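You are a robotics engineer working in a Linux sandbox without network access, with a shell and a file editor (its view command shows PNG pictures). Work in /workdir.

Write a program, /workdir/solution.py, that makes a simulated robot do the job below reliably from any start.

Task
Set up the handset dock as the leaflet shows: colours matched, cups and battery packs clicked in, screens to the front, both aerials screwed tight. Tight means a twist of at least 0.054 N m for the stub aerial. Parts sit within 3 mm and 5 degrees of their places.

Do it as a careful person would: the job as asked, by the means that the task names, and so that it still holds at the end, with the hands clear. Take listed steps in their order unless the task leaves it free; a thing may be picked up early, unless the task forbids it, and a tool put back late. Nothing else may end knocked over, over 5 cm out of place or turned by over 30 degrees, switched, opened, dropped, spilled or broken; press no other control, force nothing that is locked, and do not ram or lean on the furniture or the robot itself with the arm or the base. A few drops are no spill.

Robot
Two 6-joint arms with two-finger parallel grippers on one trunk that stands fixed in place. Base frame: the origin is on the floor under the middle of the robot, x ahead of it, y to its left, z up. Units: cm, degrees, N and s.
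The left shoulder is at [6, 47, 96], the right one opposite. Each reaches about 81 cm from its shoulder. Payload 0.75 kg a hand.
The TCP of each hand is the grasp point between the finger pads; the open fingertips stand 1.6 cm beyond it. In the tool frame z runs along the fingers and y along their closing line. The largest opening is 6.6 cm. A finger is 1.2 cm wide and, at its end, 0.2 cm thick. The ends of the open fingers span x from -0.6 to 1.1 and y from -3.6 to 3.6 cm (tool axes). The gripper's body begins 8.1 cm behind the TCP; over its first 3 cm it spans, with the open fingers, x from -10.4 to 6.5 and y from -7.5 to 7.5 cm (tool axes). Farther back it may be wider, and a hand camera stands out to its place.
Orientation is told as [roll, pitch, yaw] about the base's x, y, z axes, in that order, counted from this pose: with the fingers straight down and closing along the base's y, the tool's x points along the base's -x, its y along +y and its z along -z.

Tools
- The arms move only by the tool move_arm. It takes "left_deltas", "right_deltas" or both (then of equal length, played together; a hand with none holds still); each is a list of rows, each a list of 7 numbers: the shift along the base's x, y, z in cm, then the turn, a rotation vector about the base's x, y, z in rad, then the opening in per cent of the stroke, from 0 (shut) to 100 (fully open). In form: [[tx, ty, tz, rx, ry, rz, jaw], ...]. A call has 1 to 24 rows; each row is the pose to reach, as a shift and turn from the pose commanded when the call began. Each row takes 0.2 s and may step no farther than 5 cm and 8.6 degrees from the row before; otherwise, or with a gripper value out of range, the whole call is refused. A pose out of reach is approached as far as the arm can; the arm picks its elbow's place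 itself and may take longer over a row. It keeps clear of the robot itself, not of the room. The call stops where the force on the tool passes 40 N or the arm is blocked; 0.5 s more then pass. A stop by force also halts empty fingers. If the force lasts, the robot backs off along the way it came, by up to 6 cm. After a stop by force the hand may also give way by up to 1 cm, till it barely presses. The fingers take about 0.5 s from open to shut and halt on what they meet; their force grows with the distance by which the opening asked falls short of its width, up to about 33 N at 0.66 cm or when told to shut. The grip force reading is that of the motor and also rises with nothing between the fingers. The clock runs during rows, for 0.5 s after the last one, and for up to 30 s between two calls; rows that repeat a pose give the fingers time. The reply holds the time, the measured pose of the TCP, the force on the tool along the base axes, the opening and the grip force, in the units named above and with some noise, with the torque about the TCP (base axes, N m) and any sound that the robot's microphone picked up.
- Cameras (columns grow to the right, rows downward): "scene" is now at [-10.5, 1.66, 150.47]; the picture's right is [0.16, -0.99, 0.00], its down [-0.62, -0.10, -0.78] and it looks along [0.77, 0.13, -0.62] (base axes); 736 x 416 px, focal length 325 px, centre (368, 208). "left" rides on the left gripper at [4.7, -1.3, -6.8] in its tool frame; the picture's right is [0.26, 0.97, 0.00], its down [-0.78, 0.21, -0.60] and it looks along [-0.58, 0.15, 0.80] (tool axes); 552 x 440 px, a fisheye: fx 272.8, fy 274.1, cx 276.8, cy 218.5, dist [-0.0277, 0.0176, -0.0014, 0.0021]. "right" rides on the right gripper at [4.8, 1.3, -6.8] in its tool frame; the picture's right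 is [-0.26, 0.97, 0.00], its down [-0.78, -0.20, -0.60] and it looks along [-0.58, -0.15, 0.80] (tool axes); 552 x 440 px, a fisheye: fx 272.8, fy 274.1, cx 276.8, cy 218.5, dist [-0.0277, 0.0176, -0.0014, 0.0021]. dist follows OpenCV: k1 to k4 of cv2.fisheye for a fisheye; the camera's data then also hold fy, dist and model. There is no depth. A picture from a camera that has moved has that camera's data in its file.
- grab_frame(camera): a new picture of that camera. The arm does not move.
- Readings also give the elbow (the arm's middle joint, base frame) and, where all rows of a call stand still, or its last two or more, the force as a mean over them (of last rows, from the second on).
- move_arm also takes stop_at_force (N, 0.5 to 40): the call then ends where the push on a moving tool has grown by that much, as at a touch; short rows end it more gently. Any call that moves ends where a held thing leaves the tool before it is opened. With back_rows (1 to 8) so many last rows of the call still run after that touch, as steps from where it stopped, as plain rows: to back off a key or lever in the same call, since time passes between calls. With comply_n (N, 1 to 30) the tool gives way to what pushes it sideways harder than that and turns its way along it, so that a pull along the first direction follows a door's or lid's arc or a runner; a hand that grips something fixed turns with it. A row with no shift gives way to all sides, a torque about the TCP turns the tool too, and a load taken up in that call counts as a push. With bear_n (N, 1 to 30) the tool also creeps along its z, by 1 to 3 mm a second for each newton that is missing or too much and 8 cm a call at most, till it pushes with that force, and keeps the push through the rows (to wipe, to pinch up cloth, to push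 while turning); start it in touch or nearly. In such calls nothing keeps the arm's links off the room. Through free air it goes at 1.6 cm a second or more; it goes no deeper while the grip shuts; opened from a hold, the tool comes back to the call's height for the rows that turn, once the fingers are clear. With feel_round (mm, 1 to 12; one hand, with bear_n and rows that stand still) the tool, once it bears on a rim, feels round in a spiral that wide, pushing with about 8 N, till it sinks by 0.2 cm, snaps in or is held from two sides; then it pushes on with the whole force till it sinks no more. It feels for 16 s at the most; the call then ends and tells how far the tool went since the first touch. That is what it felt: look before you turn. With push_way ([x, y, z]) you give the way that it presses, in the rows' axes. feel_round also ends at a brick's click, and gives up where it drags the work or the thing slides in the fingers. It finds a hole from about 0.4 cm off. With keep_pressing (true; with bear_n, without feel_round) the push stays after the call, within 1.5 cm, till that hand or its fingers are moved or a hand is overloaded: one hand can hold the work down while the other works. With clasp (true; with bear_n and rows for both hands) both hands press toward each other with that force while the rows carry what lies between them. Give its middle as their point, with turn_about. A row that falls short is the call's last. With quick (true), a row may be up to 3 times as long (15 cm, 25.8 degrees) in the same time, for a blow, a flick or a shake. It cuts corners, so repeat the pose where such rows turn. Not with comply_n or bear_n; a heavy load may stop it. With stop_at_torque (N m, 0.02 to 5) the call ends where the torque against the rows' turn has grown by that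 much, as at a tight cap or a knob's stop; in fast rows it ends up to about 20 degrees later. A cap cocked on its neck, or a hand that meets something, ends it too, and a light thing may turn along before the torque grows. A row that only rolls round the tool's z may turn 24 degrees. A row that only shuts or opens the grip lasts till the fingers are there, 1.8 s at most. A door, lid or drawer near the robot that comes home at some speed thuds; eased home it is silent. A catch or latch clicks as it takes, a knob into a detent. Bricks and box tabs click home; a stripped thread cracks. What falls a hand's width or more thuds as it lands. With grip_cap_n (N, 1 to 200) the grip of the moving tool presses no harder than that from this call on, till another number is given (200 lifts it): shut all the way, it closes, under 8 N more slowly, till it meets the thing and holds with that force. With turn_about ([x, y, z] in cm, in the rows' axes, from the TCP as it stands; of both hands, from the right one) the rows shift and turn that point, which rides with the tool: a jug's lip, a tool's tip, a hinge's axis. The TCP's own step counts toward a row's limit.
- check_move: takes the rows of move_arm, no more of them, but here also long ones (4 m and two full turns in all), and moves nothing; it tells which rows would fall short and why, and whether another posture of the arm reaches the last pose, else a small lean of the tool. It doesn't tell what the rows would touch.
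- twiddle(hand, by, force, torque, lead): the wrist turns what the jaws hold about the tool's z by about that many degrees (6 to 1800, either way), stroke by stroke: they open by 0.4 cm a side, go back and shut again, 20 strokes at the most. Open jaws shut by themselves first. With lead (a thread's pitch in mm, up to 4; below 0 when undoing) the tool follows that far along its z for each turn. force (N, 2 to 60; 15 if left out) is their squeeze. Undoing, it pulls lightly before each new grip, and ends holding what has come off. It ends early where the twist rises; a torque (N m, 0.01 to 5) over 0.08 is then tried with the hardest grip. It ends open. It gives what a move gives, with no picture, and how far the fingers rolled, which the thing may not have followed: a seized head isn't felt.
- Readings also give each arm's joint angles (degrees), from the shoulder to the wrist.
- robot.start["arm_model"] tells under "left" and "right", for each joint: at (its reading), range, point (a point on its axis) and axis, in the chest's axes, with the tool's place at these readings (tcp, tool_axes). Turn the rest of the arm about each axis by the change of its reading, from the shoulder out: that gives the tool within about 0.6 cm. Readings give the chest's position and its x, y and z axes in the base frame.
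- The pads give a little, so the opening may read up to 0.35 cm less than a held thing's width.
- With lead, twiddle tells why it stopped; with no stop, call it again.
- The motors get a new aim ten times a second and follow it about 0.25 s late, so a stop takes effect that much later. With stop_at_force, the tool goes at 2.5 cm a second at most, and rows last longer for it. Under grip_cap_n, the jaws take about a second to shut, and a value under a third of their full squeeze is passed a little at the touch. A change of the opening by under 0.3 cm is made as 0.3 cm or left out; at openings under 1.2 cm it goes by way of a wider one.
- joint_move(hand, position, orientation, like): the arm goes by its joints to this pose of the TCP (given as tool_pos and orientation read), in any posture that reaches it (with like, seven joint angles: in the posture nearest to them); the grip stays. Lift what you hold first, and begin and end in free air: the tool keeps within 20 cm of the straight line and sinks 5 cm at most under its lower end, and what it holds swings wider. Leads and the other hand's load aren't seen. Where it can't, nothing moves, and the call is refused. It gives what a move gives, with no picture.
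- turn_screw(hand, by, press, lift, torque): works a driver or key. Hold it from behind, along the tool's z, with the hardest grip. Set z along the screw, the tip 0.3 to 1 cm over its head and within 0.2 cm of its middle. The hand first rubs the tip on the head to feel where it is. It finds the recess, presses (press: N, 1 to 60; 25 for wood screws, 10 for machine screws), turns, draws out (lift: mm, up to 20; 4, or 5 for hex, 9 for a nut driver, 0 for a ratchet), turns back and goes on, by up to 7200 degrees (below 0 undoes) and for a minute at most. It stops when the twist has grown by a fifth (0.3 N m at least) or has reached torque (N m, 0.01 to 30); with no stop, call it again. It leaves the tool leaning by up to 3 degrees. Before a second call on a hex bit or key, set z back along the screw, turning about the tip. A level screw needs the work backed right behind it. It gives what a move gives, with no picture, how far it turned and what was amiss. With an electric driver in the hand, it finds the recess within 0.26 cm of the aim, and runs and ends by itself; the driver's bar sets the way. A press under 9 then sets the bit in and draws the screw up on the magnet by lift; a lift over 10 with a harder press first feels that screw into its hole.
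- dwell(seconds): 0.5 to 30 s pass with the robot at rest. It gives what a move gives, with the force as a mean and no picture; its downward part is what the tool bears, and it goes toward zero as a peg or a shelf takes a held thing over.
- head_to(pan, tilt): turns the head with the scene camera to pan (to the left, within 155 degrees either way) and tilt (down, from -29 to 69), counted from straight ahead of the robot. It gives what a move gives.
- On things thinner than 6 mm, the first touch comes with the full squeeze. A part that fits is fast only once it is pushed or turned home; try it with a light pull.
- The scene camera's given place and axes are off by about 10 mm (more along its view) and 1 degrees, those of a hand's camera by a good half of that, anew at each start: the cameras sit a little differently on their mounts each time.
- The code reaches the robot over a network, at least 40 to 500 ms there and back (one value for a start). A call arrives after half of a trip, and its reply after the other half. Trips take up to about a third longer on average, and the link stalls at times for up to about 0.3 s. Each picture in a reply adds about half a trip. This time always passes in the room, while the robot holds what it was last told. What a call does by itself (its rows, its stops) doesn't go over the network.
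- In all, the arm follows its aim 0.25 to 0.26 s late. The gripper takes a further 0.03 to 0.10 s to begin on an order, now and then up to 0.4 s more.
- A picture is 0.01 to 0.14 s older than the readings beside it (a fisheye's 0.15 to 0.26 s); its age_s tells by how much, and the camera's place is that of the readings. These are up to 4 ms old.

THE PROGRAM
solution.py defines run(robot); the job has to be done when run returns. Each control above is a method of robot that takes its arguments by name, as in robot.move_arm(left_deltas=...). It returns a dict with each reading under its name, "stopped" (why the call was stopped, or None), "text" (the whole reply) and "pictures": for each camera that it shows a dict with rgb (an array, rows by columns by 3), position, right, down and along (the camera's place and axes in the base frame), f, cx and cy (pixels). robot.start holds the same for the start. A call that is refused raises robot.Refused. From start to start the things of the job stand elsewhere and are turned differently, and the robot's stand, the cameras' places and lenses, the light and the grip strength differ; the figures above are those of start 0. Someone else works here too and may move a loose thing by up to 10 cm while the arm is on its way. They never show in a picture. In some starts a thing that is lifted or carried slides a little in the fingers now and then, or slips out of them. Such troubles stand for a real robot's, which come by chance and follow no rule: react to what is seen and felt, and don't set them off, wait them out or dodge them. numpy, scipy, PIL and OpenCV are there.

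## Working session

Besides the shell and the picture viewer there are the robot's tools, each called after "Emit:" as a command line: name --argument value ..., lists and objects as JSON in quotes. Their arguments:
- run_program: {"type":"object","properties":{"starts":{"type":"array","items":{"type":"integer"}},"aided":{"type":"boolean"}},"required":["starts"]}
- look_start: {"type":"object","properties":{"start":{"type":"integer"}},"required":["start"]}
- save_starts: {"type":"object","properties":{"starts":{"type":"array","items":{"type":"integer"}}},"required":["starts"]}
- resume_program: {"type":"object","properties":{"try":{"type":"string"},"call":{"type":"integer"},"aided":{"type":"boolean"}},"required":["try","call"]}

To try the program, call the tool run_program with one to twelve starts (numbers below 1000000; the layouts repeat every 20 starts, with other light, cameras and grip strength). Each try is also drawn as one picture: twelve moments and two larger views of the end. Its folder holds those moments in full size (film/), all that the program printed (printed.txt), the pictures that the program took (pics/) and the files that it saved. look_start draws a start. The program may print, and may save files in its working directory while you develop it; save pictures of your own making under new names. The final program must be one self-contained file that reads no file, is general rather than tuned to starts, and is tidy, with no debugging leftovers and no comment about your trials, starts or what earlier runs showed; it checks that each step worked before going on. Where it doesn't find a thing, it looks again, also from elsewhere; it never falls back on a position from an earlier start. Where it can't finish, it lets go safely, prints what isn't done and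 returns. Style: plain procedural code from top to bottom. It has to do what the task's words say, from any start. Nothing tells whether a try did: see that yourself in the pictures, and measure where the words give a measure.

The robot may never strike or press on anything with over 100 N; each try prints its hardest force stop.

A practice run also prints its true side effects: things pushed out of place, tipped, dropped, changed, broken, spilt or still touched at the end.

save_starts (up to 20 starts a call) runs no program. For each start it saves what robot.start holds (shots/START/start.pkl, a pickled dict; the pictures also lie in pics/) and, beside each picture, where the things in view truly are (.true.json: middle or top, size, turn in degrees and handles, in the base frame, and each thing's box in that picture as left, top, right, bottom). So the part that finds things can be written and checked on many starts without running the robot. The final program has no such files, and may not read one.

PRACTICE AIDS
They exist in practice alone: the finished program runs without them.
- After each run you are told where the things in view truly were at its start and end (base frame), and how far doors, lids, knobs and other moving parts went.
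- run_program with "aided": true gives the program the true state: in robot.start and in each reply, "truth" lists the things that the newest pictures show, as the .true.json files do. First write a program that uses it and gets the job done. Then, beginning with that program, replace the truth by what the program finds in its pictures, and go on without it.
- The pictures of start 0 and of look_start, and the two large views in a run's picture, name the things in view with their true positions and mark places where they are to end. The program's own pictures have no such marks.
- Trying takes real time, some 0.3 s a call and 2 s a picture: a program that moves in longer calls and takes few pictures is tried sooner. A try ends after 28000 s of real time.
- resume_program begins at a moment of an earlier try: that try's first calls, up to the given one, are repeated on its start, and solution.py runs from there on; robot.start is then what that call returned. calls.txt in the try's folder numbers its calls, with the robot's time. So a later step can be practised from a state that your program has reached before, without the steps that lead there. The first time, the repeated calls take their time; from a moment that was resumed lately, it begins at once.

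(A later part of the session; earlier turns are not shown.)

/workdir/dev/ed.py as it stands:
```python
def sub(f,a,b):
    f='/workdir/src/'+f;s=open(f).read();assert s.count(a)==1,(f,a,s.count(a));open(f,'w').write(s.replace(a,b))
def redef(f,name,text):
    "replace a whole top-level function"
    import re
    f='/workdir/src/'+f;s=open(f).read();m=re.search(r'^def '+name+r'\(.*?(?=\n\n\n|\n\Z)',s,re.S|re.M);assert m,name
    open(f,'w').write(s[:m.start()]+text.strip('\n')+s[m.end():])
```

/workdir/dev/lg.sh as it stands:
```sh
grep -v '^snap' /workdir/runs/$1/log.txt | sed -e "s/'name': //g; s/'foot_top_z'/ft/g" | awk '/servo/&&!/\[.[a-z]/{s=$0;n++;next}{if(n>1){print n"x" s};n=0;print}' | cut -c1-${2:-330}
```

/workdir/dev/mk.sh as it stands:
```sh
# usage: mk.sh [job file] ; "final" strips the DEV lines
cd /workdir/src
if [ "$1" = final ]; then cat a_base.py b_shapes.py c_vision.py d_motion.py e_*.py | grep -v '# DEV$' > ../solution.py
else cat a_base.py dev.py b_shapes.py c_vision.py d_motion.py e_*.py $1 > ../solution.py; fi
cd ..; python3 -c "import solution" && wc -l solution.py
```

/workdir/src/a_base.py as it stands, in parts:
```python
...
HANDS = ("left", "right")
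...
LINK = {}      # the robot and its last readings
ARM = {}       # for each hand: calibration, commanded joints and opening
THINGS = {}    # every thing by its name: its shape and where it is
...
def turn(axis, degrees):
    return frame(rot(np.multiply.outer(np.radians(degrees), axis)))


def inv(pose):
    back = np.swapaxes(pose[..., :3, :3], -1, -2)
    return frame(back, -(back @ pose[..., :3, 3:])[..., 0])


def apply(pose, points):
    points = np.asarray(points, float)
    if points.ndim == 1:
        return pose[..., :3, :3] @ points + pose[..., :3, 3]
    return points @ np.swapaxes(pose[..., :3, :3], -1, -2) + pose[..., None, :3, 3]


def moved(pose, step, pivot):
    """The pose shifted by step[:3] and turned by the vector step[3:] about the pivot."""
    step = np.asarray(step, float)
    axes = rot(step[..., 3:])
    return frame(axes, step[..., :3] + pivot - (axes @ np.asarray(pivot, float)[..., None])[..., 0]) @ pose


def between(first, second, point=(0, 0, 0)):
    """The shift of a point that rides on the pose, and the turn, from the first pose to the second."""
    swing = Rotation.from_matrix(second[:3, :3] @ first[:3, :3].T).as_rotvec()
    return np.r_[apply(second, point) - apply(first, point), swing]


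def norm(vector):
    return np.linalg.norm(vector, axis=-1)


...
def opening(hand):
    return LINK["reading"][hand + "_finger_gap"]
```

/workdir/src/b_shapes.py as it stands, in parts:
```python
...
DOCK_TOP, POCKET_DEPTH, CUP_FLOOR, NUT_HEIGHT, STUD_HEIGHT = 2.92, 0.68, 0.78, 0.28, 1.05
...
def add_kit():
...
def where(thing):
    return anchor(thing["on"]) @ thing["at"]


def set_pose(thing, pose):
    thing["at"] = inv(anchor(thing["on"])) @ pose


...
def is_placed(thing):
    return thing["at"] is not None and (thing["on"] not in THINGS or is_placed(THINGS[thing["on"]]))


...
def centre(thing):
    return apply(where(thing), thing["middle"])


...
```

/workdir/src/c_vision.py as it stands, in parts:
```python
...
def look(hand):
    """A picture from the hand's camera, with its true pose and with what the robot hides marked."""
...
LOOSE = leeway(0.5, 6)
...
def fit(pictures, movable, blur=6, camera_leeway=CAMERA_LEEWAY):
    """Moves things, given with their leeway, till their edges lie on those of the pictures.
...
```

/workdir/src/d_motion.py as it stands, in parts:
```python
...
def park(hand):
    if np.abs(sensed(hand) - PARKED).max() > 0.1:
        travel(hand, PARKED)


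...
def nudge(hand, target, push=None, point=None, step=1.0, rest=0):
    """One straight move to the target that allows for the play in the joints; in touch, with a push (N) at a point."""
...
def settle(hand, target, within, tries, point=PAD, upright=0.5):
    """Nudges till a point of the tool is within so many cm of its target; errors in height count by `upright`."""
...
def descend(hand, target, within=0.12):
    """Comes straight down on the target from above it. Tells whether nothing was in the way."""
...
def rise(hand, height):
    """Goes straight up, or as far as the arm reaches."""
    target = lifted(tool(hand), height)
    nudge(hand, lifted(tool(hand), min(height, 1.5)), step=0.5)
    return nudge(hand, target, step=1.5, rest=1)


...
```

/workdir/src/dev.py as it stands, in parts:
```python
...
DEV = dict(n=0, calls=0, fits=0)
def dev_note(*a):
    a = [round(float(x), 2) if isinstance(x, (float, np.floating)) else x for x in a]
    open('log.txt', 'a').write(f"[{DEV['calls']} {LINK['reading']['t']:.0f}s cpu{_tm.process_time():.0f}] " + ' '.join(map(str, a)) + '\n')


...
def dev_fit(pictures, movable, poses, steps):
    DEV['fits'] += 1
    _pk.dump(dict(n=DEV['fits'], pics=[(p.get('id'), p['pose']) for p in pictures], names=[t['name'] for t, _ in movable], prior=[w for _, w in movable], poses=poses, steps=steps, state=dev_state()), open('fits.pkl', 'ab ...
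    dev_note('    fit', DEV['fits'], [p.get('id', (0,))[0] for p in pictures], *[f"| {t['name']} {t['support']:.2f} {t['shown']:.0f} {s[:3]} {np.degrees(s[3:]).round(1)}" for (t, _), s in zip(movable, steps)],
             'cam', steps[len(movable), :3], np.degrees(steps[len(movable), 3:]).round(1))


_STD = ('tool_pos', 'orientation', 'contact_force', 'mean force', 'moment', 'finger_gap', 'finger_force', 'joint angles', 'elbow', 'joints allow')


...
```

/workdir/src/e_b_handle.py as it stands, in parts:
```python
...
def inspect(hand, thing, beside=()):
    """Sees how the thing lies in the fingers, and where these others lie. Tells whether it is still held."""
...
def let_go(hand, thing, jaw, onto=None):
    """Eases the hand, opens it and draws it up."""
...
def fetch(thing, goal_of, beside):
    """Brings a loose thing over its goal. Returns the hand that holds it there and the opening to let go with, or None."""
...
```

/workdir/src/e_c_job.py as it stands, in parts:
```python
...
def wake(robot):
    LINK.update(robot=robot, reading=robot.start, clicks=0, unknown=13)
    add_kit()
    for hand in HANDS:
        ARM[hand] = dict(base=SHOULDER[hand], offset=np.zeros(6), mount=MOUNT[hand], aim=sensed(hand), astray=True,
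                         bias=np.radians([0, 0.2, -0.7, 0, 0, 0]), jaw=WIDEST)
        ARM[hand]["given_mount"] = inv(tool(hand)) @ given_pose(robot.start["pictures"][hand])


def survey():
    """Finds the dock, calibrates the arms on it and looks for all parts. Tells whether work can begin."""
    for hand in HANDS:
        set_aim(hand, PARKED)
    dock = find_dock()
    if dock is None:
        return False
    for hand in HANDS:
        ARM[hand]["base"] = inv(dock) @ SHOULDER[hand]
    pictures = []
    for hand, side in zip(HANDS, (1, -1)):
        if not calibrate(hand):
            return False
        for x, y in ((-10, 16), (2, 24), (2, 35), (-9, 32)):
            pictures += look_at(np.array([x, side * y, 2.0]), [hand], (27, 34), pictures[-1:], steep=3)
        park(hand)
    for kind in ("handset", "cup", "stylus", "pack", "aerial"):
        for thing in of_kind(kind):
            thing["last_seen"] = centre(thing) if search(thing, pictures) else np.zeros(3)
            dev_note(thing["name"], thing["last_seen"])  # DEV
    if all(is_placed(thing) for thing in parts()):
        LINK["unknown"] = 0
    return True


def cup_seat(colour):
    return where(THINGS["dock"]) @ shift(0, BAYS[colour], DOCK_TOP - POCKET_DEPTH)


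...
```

View /workdir/start0/pics/000_scene.png

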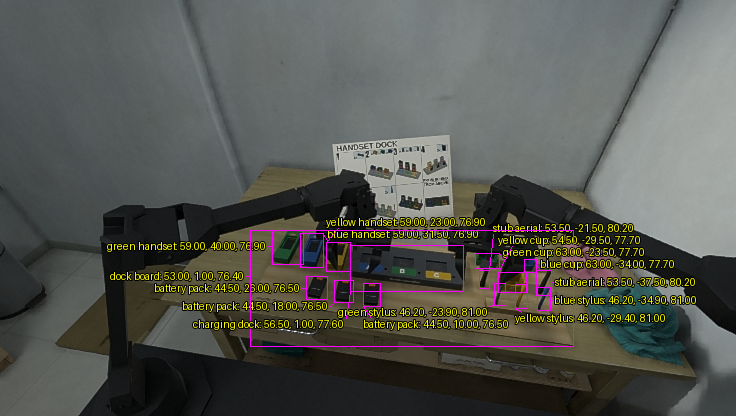

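```bash
cd /workdir; cat dev/x5.py; grep -n "def corner" -A45 dev/lib1.py dev/x4.py | head -150; cat dev/mont.py; sh dev/lg.sh 011_start10 200 | tail -60
```

```text
def Z(d,p): return T_of(rz(np.radians(d)),p)
def RX(d): return Rot.from_euler('x',d,degrees=True).as_matrix()
def turn(T,p,a): return T_of(np.eye(3),p)@Z(a,[0,0,0])@T_of(np.eye(3),-np.array(p))@T
def run(robot):
    init(robot)
    sync('left',[32,30,104]);sync('right',[32,-30,104])
    jgo('left',P([36,16,98]));jgo('right',P([34,-8,112],[55,0,0])@Z(90,[0,0,0])@Z(180,[0,0,0]))
    jgo('right',T_of(RX(100)@ori([0,0,90]),[33,-2,109]))
    for y in (0,45,90,-90): jgo('left',P([36,16,98],[0,0,y]));snap('right',f'yaw{y}')
    jgo('left',P([32,38,104]));jgo('right',P([34,-20,104],[0,0,0]))
    for p,o in(([26,-12,100],[0,5,0]),([30,-30,100],[0,10,20]),([40,-20,100],[0,-60,25]),([45,-40,100],[0,-50,50])): jgo('right',P(p,o));snap('right','env')
    h='right';jgo(h,P([45,-29,100],[0,0,90]))
    t=truth(h,'blue cup');c=np.array(t['centre']);R=rz(np.radians(t['yaw']+90))@RX(40)@ori([0,0,90]);T=T_of(R,c+[0,0,-.2]-R@[.2,0,1.])
    jgo(h,up(T,[0,0,8]));truth(h,'blue cup')
    hold=take(h,T,85,'blue cup',(Z(t['yaw']+90,c-[0,0,2.1]),2.1),14)
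    W=Z(0,[46.5,-3,75.6+2.22]);jgo(h,up(W@inv(hold),[0,-5,14]));corner(h,hold,W,(1.9,3.1),.7,(1,1));truth(h,'blue cup')
    press(h,hold,W,(6,10,14,18,22,26,30));truth(h,'blue cup');leave(h,85,12);truth(h,'blue cup')
    pickle.dump(g.log,open('log.pkl','wb'))
    # stylus
    jgo(h,P([36,-19,98]));R=rz(np.radians(45))@ori([0,-30,0]);jgo(h,T_of(R,[36,-19,95]));t=truth(h,'green stylus');c=np.array(t['centre'])
    hold=take(h,T_of(R,c+[0,0,4.2]-R@[.2,0,1.]),40,'green stylus',(Z(45,c-[0,0,5]),5),7)
    W=Z(45,[46.5-3.6,-8,78.52]);T=W@inv(hold);reach(h,up(T,[0,0,.4]),5);truth(h,'green stylus')
    for z in (.1,-.2,-.5,-1,-1.5,-2,-2.5,-3): nudge(h,up(T,[0,0,z]),'sty',push=np.zeros(3));part(h,hold,W,z)
    for f in (4,8,14): nudge(h,up(T,[0,0,-2.5]),'sty',push=np.array([0,0,-f]),hold=3);part(h,hold,W,f)
    truth(h,'green stylus');leave(h,40);truth(h,'green stylus')
    # aerial
    R=rz(np.radians(40))@ori([0,-20,0]);jgo(h,T_of(R,[43.5,-16.5,96]));t=truth(h,'stub aerial',np.array([43.5,-16.5,80]));c=np.array(t['centre'])
    hold=take(h,T_of(R,c+[0,0,3.2]-R@[.2,0,1.]),40,'stub aerial',(Z(40,c-[0,0,4.6]),4.6),8)
    W=Z(85,[50.92,-8.8,78.52+1.05]);T=W@inv(hold);reach(h,up(T,[0,0,.4]),4);truth(h,'stub aerial',W[:3,3])
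    for z in (.1,-.2,-.5,-.8): nudge(h,up(T,[0,0,z]),'aer',push=np.zeros(3));part(h,hold,W,z)
    truth(h,'stub aerial',W[:3,3]);pickle.dump(g.log,open('log.pkl','wb'))
    for k in range(16):
        z=now(h)[2,3]-T[2,3];A=up(T,[0,0,z])
        for a in (30,60,90): nudge(h,turn(A,W[:3,3],-a),'turn',push=np.array([0,0,-2.]),n=5)
        nudge(h,turn(up(T,[0,0,now(h)[2,3]-T[2,3]]),W[:3,3],-90),'  servo',push=np.zeros(3));still(h,3,'open',jaw=38);truth(h,'stub aerial',W[:3,3])
        A=up(T,[0,0,-.5])
        for a in (60,30,0): nudge(h,turn(A,W[:3,3],-a),'  servo',n=5)
        servo(h,A,.15,3);still(h,5,'shut',jaw=0,grip_cap_n=8 if k<12 else 16)
    pickle.dump(g.log,open('log.pkl','wb'))
dev/lib1.py:106:def corner(h,hold,W,half,depth,sg,tilt=(7,5),d=.3,push=4):
dev/lib1.py-107-    c=np.array([sg[0]*half[0],sg[1]*half[1],0]);hi=inv(hold)
dev/lib1.py-108-    def pose(k,off,z):
dev/lib1.py-109-        R=Rot.from_rotvec(np.radians([-sg[1]*tilt[1]*k,sg[0]*tilt[0]*k,0])).as_matrix()
dev/lib1.py-110-        return W@T_of(R,c-R@c+[sg[0]*off,sg[1]*off,z])@hi
dev/lib1.py-111-    A=pose(1,-d,depth+.4);jgo(h,up(A,[0,0,4]));servo(h,up(A,[0,0,3]),.2,3);nudge(h,up(A,[0,0,1.5]),'  servo',n=2);nudge(h,up(A,[0,0,.6]),'  servo');servo(h,A,.12,8)
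dev/lib1.py-112-    def rep(tag): 
dev/lib1.py-113-        E=inv(W)@now(h)@hold;say('      ',tag,'corner',(E@[*c,1])[:3]-c,np.degrees(logT(E)[3:]).round(1),'F',g.last[h+'_contact_force'])
dev/lib1.py-114-    rep('hover');Z=np.zeros(3);dn=W[:3,:3]@[0,0,-push];sd=W[:3,:3]@[sg[0]*push,sg[1]*push,0]*.5
dev/lib1.py-115-    for z in (.1,-.2,-.45): nudge(h,pose(1,-d,depth+z),'  servo',push=Z);rep('down')
dev/lib1.py-116-    nudge(h,pose(1,-d,depth-.5),'  servo',push=dn*.5);rep('touch')
dev/lib1.py-117-    nudge(h,pose(1,.1,depth-.55),'  servo',push=dn*.5+sd*.5,n=2);rep('slide')
dev/lib1.py-118-    nudge(h,pose(1,.1,depth-.6),'  servo',push=dn*.6+sd,n=2);rep('slide')
dev/lib1.py-119-    for k in (.6,.3,0): nudge(h,pose(k,.1,0),'  servo',push=dn+sd,n=3);rep('untilt')
dev/lib1.py-120-    nudge(h,pose(0,0,0),'  servo',push=dn,n=2);rep('relax')
dev/lib1.py-121-def press(h,hold,W,steps):
dev/lib1.py-122-    for p in steps:
dev/lib1.py-123-        r=nudge(h,W@inv(hold),f'press{p}',push=W[:3,:3]@[0,0,-p],n=2,hold=3);part(h,hold,W,'press')
dev/lib1.py-124-        if 'snap' in r['text']: break
dev/lib1.py-125-def leave(h,jaw,lift=7):
dev/lib1.py-126-    T=now(h);nudge(h,T,'unload',push=np.zeros(3),n=3);still(h,3,'open',jaw=jaw);line(h,up(T,[0,0,lift]))
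import sys,pickle,numpy as np,cv2
def load(run,n): return pickle.load(open(f'/workdir/runs/{run}/snap{n:03d}.pkl','rb'))
def mont(ims,cols,out='/workdir/pics/m.png'):
    h=max(i.shape[0] for i in ims);w=max(i.shape[1] for i in ims)
    rows=(len(ims)+cols-1)//cols
    W=np.zeros((rows*h,cols*w,3),np.uint8)
    for k,i in enumerate(ims): W[k//cols*h:k//cols*h+i.shape[0],k%cols*w:k%cols*w+i.shape[1]]=i
    cv2.imwrite(out,W[...,::-1])
def bright(im,gam=0.7): return (255*(im/255.)**gam).astype(np.uint8)
if __name__=='__main__':
    run=sys.argv[1];sc=float(sys.argv[2]);cols=int(sys.argv[3]);ims=[]
    for n in sys.argv[4:]:
        r=load(run,int(n));im=r['pic']['rgb']
        if r['cam']!='scene': im=im[::-1,::-1]
        im=cv2.resize(bright(im),None,fx=sc,fy=sc,interpolation=cv2.INTER_CUBIC)
        cv2.putText(im,n+' '+r['tag'],(5,20),0,0.6,(255,255,0),2);ims.append(im)
    mont(ims,cols)
press2 t49.2 [52.38 36.66 79.97] [-0.3 -2.5  2. ] F[-13.22, 2.48, 25.63] M[0.06, 0.29, 0.09] gap 4.08 33.0 
       press part err [ 2.69 -0.04 -0.19] [-0.3 -2.1 -0.1]
press2.5 t50.9 [53.25 36.52 79.9 ] [-0.5 -3.   1.8] F[-15.57, 2.69, 28.95] M[0.09, 0.15, 0.1] gap 4.08 33.1 
       press part err [ 3.58 -0.23 -0.26] [-0.5 -2.6 -0.2]
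press3 t52.5 [54.27 36.29 79.84] [-0.6 -3.1  1.9] F[-17.56, 3.24, 31.97] M[0.27, 0.13, 0.01] gap 4.1 33.4 
       press part err [ 4.59 -0.49 -0.32] [-0.6 -2.7 -0.1]
press3.5 t54.0 [55.53 36.04 79.94] [-0.5 -3.6  1.9] F[-17.72, 3.13, 34.81] M[0.16, 0.35, 0.03] gap 4.1 33.4 ['stopped in row 5 (left hand): the force on the tool passed its limit at 40 N (the readings
       press part err [ 5.87 -0.78 -0.22] [-0.5 -3.2 -0.1]
   TRUTH {'battery pack', 'centre': [55.4, 36.0, 78.2], 'yaw': -88.0, 'tilt': 0, ft: [77.3, 79.1]}
unload t55.4 [55.62 36.17 79.93] [-0.  -3.7  2. ] F[-9.6, 3.3, 1.4] M[-0.07, 0.26, -0.07] gap 4.08 32.8 
open t56.8 [55.74 36.19 79.94] [ 0.  -4.1  2. ] F[-5.57, 2.0, 1.03] M[0.04, 0.09, -0.07] gap 5.29 0.0 
line t58.6 [55.57 36.14 85.57] [ 0.2 -2.4  2. ] F[-0.9, 0.2, -4.6] M[-0.01, -0.11, 0.09] gap 5.29 0.1 
   TRUTH {'battery pack', 'centre': [55.5, 36.2, 78.2], 'yaw': -88.0, 'tilt': 0, ft: [77.3, 79.1]}
[{'blue handset', 'centre': [54.8, 36.2, 76.9], 'size': [5.2, 13.0, 2.6], 'yaw': -88.0, 'tilt': 0, ft: [75.6, 78.2]}, {'green handset', 'centre': [49.0, 45.0, 76.9], 'size': [5.2, 13.0, 2.6], 'yaw': -
jgo t61.8 [34.95 15.27 83.85] [ 1.  -0.3  3.6] F[5.7, -7.2, -2.2] M[0.12, 0.05, -0.1] gap 5.29 0.1 
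9x  servo t70.0 [34.51 14.97 78.33] [-0.1 -0.   4.1] F[0.8, -0.6, -0.3] M[0.11, -0.04, -0.01] gap 5.29 0.1 
shut t71.7 [34.62 14.88 78.35] [-0.4 -0.2  4.1] F[1.83, -1.84, -0.18] M[-0.06, -0.18, 0.02] gap 4.1 33.0 
line t73.5 [34.15 15.22 83.33] [0.7 1.  3.9] F[-0.7, 0.7, -6.1] M[-0.05, -0.12, 0.09] gap 4.1 33.2 
   TRUTH {'battery pack', 'centre': [34.0, 15.2, 81.5], 'yaw': -86.0, 'tilt': 2, ft: [80.5, 82.5]}
hold [ 0.12 -0.03  2.73  0.   -3.14  0.  ]
jgo t77.1 [49.67 44.93 85.77] [-7.1  4.6 -1.7] F[-8.9, -1.0, -0.6] M[0.06, -0.06, 0.07] gap 4.08 33.2 
8x  servo t83.8 [49.75 45.09 81.71] [-7.1  5.1 -2.5] F[-7.9, 0.1, 1.1] M[-0.07, 0.08, 0.12] gap 4.08 32.6 
       hover corner [-0.34 -0.29  1.23] [-7.   5.3 -0.2] F [-7.9, 0.1, 1.1]
       down corner [ 0.04 -0.24  1.2 ] [-6.8  4.4 -0.1] F [2.3, 0.3, 1.9]
       down corner [ 0.03 -0.21  0.88] [-6.8  4.3 -0. ] F [2.6, 0.8, 1.3]
       down corner [-0.07 -0.23  0.65] [-6.8  4.4 -0. ] F [1.9, 0.5, 2.5]
       touch corner [-0.12 -0.22  0.4 ] [-6.8  4.5 -0. ] F [-5.7, 0.0, 5.0]
       slide corner [ 0.47 -0.02  0.24] [-7.2  4.8 -0.3] F [-9.3, 0.0, 3.6]
       slide corner [0.55 0.   0.24] [-7.2  4.7 -0.3] F [-4.7, -1.8, 0.6]
       untilt corner [1.12 0.46 0.3 ] [-4.5  1.8 -0.4] F [5.6, 1.2, 5.0]
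       untilt corner [1.13 0.44 0.37] [-2.6  0.1 -0.4] F [6.5, -0.2, 4.7]
       untilt corner [1.14 0.46 0.43] [-0.4 -1.3 -0.4] F [4.3, -0.5, 5.4]
       relax corner [0.87 0.23 0.49] [-0.2 -2.  -0.4] F [9.4, 2.3, 2.9]
   TRUTH {'battery pack', 'centre': [50.5, 45.2, 78.6], 'yaw': -93.0, 'tilt': 0, ft: [77.7, 79.5]}
unload t95.1 [50.64 45.19 80.43] [-0.2 -2.5 -2.6] F[3.5, -0.1, -0.4] M[0.12, 0.19, 0.03] gap 4.08 33.2 
open t96.5 [50.82 45.11 80.47] [-0.3 -3.  -2.9] F[3.9, -0.54, -0.77] M[0.04, 0.09, 0.07] gap 5.29 0.0 
line t98.3 [50.28 45.24 86.83] [-0.  -1.1 -2.6] F[-1.6, 0.3, -4.7] M[0.01, -0.11, 0.02] gap 5.29 0.1 
   TRUTH {'battery pack', 'centre': [50.6, 45.2, 78.6], 'yaw': -93.0, 'tilt': 0, ft: [77.7, 79.5]}
[{'blue handset', 'centre': [54.8, 36.2, 76.9], 'size': [5.2, 13.0, 2.6], 'yaw': -88.0, 'tilt': 0, ft: [75.6, 78.2]}, {'green handset', 'centre': [49.9, 45.2, 76.9], 'size': [5.2, 13.0, 2.6], 'yaw': -
jgo t99.7 [47.12 45.16 83.91] [-0.3  0.4 -2.1] F[8.2, 0.2, -1.9] M[0.04, 0.09, -0.1] gap 6.59 0.0 
10x  servo t108.5 [46.93 45.05 78.18] [ 0.2 -0.2 -2. ] F[0.2, 0.6, 2.0] M[-0.01, -0.02, 0.03] gap 6.59 0.1 
shut t110.1 [46.91 44.99 78.15] [ 0.1 -0.1 -2.1] F[-0.48, 0.43, 2.82] M[-0.05, -0.06, -0.07] gap 5.13 33.3 
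line t112.2 [46.24 44.94 84.55] [ 0.4  2.4 -2.2] F[-1.0, 1.4, -6.8] M[-0.02, -0.03, -0.11] gap 5.13 32.6 
   TRUTH {'battery pack', 'centre': [50.0, 44.9, 84.9], 'yaw': -91.0, 'tilt': 2, ft: [83.9, 85.9]}
jgo t114.1 [40.35 41.95 87.96] [29.8  0.2 -0.7] F[7.9, -2.2, -3.8] M[-0.13, 0.05, -0.1] gap 5.13 32.9 
   TRUTH {'battery pack', 'centre': [44.1, 41.7, 88.4], 'yaw': -90.0, 'tilt': 30, ft: [86.5, 90.3]}
jgo t116.1 [40.05 42.3  88.24] [59.5  0.9 -1.1] F[-5.6, 4.4, -0.5] M[-0.17, 0.15, -0.05] gap 5.13 33.1 
   TRUTH {'battery pack', 'centre': [43.8, 41.7, 88.5], 'yaw': -91.0, 'tilt': 60, ft: [86.2, 90.8]}
jgo t117.5 [40.04 42.38 88.26] [74.3  1.  -0.9] F[-5.5, 4.5, 0.7] M[-0.17, 0.11, 0.0] gap 5.13 33.1 
   TRUTH {'battery pack', 'centre': [43.8, 41.8, 88.3], 'yaw': -91.0, 'tilt': 74, ft: [86.1, 90.6]}
jgo t118.9 [40.11 42.45 88.36] [89.3  1.5 -0.9] F[-4.6, 5.0, 2.1] M[-0.25, 0.23, -0.05] gap 5.13 33.1 
   TRUTH {'battery pack', 'centre': [43.8, 41.8, 88.3], 'yaw': -137.0, 'tilt': 89, ft: [86.1, 90.4]}
jgo t120.3 [40.18 42.09 88.39] [104.1   1.8  -1.4] F[-6.0, 3.1, 2.8] M[-0.18, 0.22, 0.01] gap 5.13 33.2 
   TRUTH {'battery pack', 'centre': [43.9, 41.4, 88.1], 'yaw': 92.0, 'tilt': 104, ft: [85.8, 90.5]}
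jgo t123.9 [ 44.27 -24.7   85.95] [ -0.3  -1.4 -87.9] F[-5.7, -3.8, -0.3] M[0.01, 0.12, 0.07] gap 5.59 0.1 
11x  servo t133.5 [ 44.55 -24.47  79.86] [  0.2   0.3 -88. ] F[4.8, 3.5, -3.3] M[0.06, -0.09, -0.02] gap 5.59 0.1 
shut t135.3 [ 44.55 -24.51  79.9 ] [  0.3   0.2 -87.9] F[5.17, 3.18, -0.91] M[-0.1, 0.08, 0.06] gap 0.43 33.3 
line t137.9 [ 44.36 -24.49  91.32] [ -0.6   0.2 -87.9] F[0.5, 1.4, -5.4] M[0.02, -0.14, -0.08] gap 0.43 32.9 
   TRUTH {'yellow cup', 'centre': [42.8, -24.5, 89.1], 'yaw': -88.0, 'tilt': 1, ft: [87.0, 91.2]}
hold [ 0.03 -1.54  4.34  2.22  2.22  0.  ]
```

```bash
cd /workdir; cat > src/e_bb_seat.py <<'EOF'


# ---------------------------------------------------------------- seating parts

def socket_error(thing, goal, socket, point=(0, 0, 0)):
    """How far the thing is from its goal, in the socket's axes: the shift at a point of the socket, and the turn."""
    return between(np.eye(4), inv(socket) @ where(thing) @ inv(goal) @ socket, point)


def slip_in(hand, thing, seat, half, depth, corner, beside):
    """Brings a box-shaped plug into its socket: one corner dips in, slides into the socket's corner, and the rest follows.

    seat() gives the thing's goal and the socket: the middle of its floor, with z up. Tells whether the plug went in.
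    """
    outward = np.r_[corner, 0]
    tip = outward * np.r_[half, 0]

    def aim(lean, inset, height):
        goal, socket = seat()
        step = np.r_[height * Z - inset * outward, np.cross(Z, outward / np.r_[half, 1]) * 0.15 * lean]
        return socket @ moved(np.eye(4), step, tip) @ inv(socket) @ goal @ inv(thing["at"])

    def push(lean, inset, height, down, aside):
        socket = seat()[1]
        nudge(hand, aim(lean, inset, height), socket[:3, :3] @ (aside * outward - down * Z), apply(socket, tip), rest=1)
        dev_seat(f"push {lean} {inset} {height:.2f} {down} {aside}", hand, thing, seat, tip)  # DEV
        return socket_error(thing, *seat(), tip)

    descend(hand, aim(1, 0.35, depth + 0.7), 0.2)
    if not inspect(hand, thing, beside):
        return False
    point = apply(inv(aim(1, 0.35, depth)) @ seat()[1], tip + depth * Z)
    settle(hand, aim(1, 0.35, depth + 0.3), 0.15, 6, point)
    dev_seat("hover", hand, thing, seat, tip)  # DEV
    for height, down in ((depth - 0.05, 0), (depth - 0.3, 0), (depth - 0.35, 2.5)):
        error = push(1, 0.35, height, down, 0)
    for aside in (0.7, 1.6, 2.6):
        error = push(1, 0, depth - 0.45, 3, aside)
        if (error[:2] * corner).max() > 0.3:
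            return False
    for lean in (0.5, 0):
        push(lean, 0, 0.2, 3.5, 2.0)
    error = push(0, 0, 0, 4, 0)
    look(hand)  # DEV
    return socket_error(thing, *seat())[2] < depth - 0.2


def press_home(hand, thing, seat, most=31):
    """Presses the held thing straight down, harder and harder, till it clicks."""
    clicks = LINK["clicks"]
    for force in np.arange(7, most + 1, 4):
        goal, socket = seat()
        went = nudge(hand, goal @ inv(thing["at"]), -force * Z, socket[:3, 3], rest=2)
        dev_seat(f"press {force}", hand, thing, seat)  # DEV
        if LINK["clicks"] > clicks or not went:
            break
    return LINK["clicks"] > clicks
EOF
cat >> src/dev.py <<'EOF'


def dev_seat(tag, hand, thing, seat, point=(0, 0, 0)):
    e = socket_error(thing, *seat(), point)
    r = LINK['reading']
    dev_note('      ', tag, e[:3], np.degrees(e[3:]).round(1), 'F', np.round(r.get(hand + '_mean force', r[hand + '_contact_force'])), 'gap', opening(hand))


def dev_wrap(robot):
    plain = robot.grab_frame

    def grab_frame(camera):
        r = plain(camera=camera)
        DEV['truth'] = r.get('truth')
        return r
    robot.grab_frame = grab_frame
    for t in robot.start.get('truth') or []:
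        if t['name'] == 'charging dock' and 'origin' not in LINK:
            LINK['origin'] = np.array([t['centre'][0], t['centre'][1], 75.6])


def dev_truth(thing, tag=''):
    name = {'pack': 'battery pack', 'aerial': 'stub aerial', 'fixture': 'charging dock'}.get(thing['kind'], thing['name'])
    found = [t for t in DEV.get('truth') or [] if t['name'] == name]
    if found and 'origin' in LINK and is_placed(thing):
        t = min(found, key=lambda t: norm(t['centre'] - LINK['origin'] - centre(thing)))
        dev_note('      TRUTH', tag, thing['name'], t['centre'] - LINK['origin'], 'mine-true', centre(thing) - t['centre'] + LINK['origin'], 'yaw', t['yaw'] + 90, 'tilt', t.get('tilt'))
EOF
python3 - <<'EOF'
import sys;sys.path.insert(0,'dev')
from ed import *
sub('dev.py',"""np.degrees(steps[len(movable), 3:]).round(1))
""","""np.degrees(steps[len(movable), 3:]).round(1))
    if len(pictures) == 1 and pictures[0].get('id', (0,))[0] == DEV['calls'] and LINK.get('working'):
        for t, _ in movable:
            dev_truth(t)
""")
sub('e_c_job.py',"""    add_kit()
""","""    add_kit()
    dev_wrap(robot)  # DEV
""")
sub('e_c_job.py',"""        LINK["unknown"] = 0
""","""        LINK["unknown"] = 0
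    LINK["working"] = True  # DEV
""")
EOF
cat > src/x_cups.py <<'EOF'


def toward_shoulder(hand, socket):
    return np.sign(apply(inv(socket), ARM[hand]["base"][:3, 3])[:2])


def fit_cup(colour):
    cup, dock = THINGS[colour + " cup"], THINGS["dock"]

    def seat():
        return cup_seat(colour), cup_seat(colour)
    held = fetch(cup, lambda: cup_seat(colour), [dock])
    if held is None:
        return False
    hand, jaw, _ = held
    for attempt in range(4):
        corner = toward_shoulder(hand, seat()[1]) * [(1, 1), (-1, -1), (1, -1), (-1, 1)][attempt]
        dev_note("ATTEMPT", cup["name"], hand, attempt, corner)
        if slip_in(hand, cup, seat, np.array([1.9, 3.1]), POCKET_DEPTH, corner, [dock]):
            clicked = press_home(hand, cup, seat)
            dev_note("CLICK" if clicked else "NOCLICK")
            inspect(hand, cup, [dock])
            if clicked:
                break
        rise(hand, 3)
    let_go(hand, cup, jaw, "dock")
    set_pose(cup, cup_seat(colour))
    fit([look(hand)], [(cup, LOOSE)])
    set_pose(cup, cup_seat(colour))


def run(robot):
    wake(robot)
    if survey():
        for colour in ("green", "blue", "yellow"):
            fit_cup(colour)
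        for hand in HANDS:
            park(hand)
EOF
sh dev/mk.sh x_cups.py
```

```text
1629 solution.py
```

Emit:
run_program --starts '[10,0]' --aided true

```text
start 10: the program ran to its end; ended at 498 s after 301 calls; force stops 0; side effects: none; picture: runs/014_start10/film.png
truly, at the start (base frame, cm): blue handset middle [49.0, 36.5, 76.9], turned -88.0 degrees; blue stylus middle [36.2, -29.9, 81.0], turned -90.0 degrees; green handset middle [49.0, 45.0, 76.9], turned -92.0 degrees; green stylus middle [36.2, -18.9, 81.0], turned -90.0 degrees; yellow handset middle [49.0, 28.0, 76.9], turned -89.0 degrees; yellow stylus middle [36.2, -24.4, 81.0], turned -90.0 degrees; blue cup middle [53.0, -29.0, 77.7], turned -86.0 degrees; battery pack middle [34.5, 31.0, 76.5], turned -93.0 degrees; green cup middle [53.0, -18.5, 77.7], turned -93.0 degrees; battery pack middle [34.5, 23.0, 76.5], turned -88.0 degrees; yellow cup middle [44.5, -24.5, 77.7], turned -88.0 degrees; battery pack middle [34.5, 15.0, 76.5], turned -86.0 degrees; stub aerial middle [43.5, -16.5, 80.2], turned -90.0 degrees; stub aerial middle [43.5, -32.5, 80.2], turned -90.0 degrees; charging dock middle [46.5, 6.0, 77.6], turned -90.0 degrees; dock board middle [43.0, 6.0, 76.4], turned -90.0 degrees
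truly, at the end (base frame, cm): blue handset middle [49.0, 36.5, 76.9], turned -88.0 degrees; blue stylus middle [36.2, -29.8, 81.0], turned -91.0 degrees; green handset middle [49.0, 45.0, 76.9], turned -92.0 degrees; green stylus middle [36.5, -19.0, 81.0], turned -91.0 degrees; yellow handset middle [49.0, 28.0, 76.9], turned -89.0 degrees; yellow stylus middle [36.2, -24.3, 81.0], turned -91.0 degrees; blue cup middle [46.5, 17.0, 79.9], turned -89.0 degrees; battery pack middle [34.5, 31.0, 76.5], turned -93.0 degrees; green cup middle [46.5, 7.0, 79.9], turned -91.0 degrees; battery pack middle [34.5, 23.0, 76.5], turned -88.0 degrees; yellow cup middle [34.0, 0.1, 78.7], turned -165.0 degrees; battery pack middle [34.5, 15.0, 76.5], turned -86.0 degrees; stub aerial middle [43.5, -16.5, 80.2], turned -90.0 degrees; stub aerial middle [43.5, -32.5, 80.2], turned -90.0 degrees; teal t-shirt middle [37.1, -53.6, 78.7], its own corners (two of the hem, then the upper outer ends) [[37.0, -61.6, 75.2], [36.0, -54.2, 75.1], [46.4, -48.7, 75.1], [28.8, -59.0, 75.1]], the middle of its top edge [38.4, -45.2, 75.5], 19% lying open; washcloth middle [58.0, -49.8, 77.2], its own corners [[56.9, -54.6, 75.3], [64.1, -45.8, 75.3], [54.6, -47.7, 78.9], [48.7, -56.8, 75.3]], 28% lying open
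truly, parts that move: left drawer of the table slides from 0 (shut) to 310 (open) mm: 0 at the start, 0 to 0 on the way, 0 at the end; right drawer of the table slides from 0 (shut) to 310 (open) mm: 0 at the start, 0 to 0 on the way, 0 at the end

start 0: the program ran to its end; ended at 542 s after 343 calls; force stops 0; side effects: none; picture: runs/014_start0/film.png
truly, at the start (base frame, cm): blue handset middle [59.0, 31.5, 76.9], turned -88.0 degrees; blue stylus middle [46.2, -34.9, 81.0], turned -90.0 degrees; green handset middle [59.0, 40.0, 76.9], turned -92.0 degrees; green stylus middle [46.2, -23.9, 81.0], turned -90.0 degrees; yellow handset middle [59.0, 23.0, 76.9], turned -89.0 degrees; yellow stylus middle [46.2, -29.4, 81.0], turned -90.0 degrees; blue cup middle [63.0, -34.0, 77.7], turned -86.0 degrees; battery pack middle [44.5, 26.0, 76.5], turned -93.0 degrees; green cup middle [63.0, -23.5, 77.7], turned -93.0 degrees; battery pack middle [44.5, 18.0, 76.5], turned -88.0 degrees; yellow cup middle [54.5, -29.5, 77.7], turned -88.0 degrees; battery pack middle [44.5, 10.0, 76.5], turned -86.0 degrees; stub aerial middle [53.5, -21.5, 80.2], turned -90.0 degrees; stub aerial middle [53.5, -37.5, 80.2], turned -90.0 degrees; dock board middle [53.0, 1.0, 76.4], turned -90.0 degrees; charging dock middle [56.5, 1.0, 77.6], turned -90.0 degrees
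truly, at the end (base frame, cm): blue handset middle [59.0, 31.5, 76.9], turned -88.0 degrees; blue stylus middle [46.2, -34.8, 81.0], turned -91.0 degrees; green handset middle [59.0, 40.0, 76.9], turned -92.0 degrees; green stylus middle [46.3, -23.8, 81.0], turned -91.0 degrees; yellow handset middle [59.0, 23.0, 76.9], turned -89.0 degrees; yellow stylus middle [46.5, -29.1, 80.9], turned -90.0 degrees; blue cup middle [56.4, 12.0, 79.9], turned -91.0 degrees; battery pack middle [44.5, 26.0, 76.5], turned -93.0 degrees; green cup middle [56.4, 2.0, 79.9], turned -90.0 degrees; battery pack middle [44.5, 18.0, 76.5], turned -88.0 degrees; yellow cup middle [56.4, -8.0, 79.9], turned -89.0 degrees; battery pack middle [44.5, 10.0, 76.5], turned -86.0 degrees; stub aerial middle [53.5, -21.5, 80.2], turned -90.0 degrees; stub aerial middle [53.5, -37.5, 80.2], turned -90.0 degrees; teal t-shirt middle [47.1, -58.6, 78.7], its own corners (two of the hem, then the upper outer ends) [[47.0, -66.6, 75.2], [46.0, -59.2, 75.1], [56.4, -53.7, 75.1], [38.8, -64.0, 75.1]], the middle of its top edge [48.4, -50.3, 75.5], 19% lying open
truly, parts that move: left drawer of the table slides from 0 (shut) to 310 (open) mm: 0 at the start, 0 to 0 on the way, 0 at the end; right drawer of the table slides from 0 (shut) to 310 (open) mm: 0 at the start, 0 to 0 on the way, 0 at the end
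```

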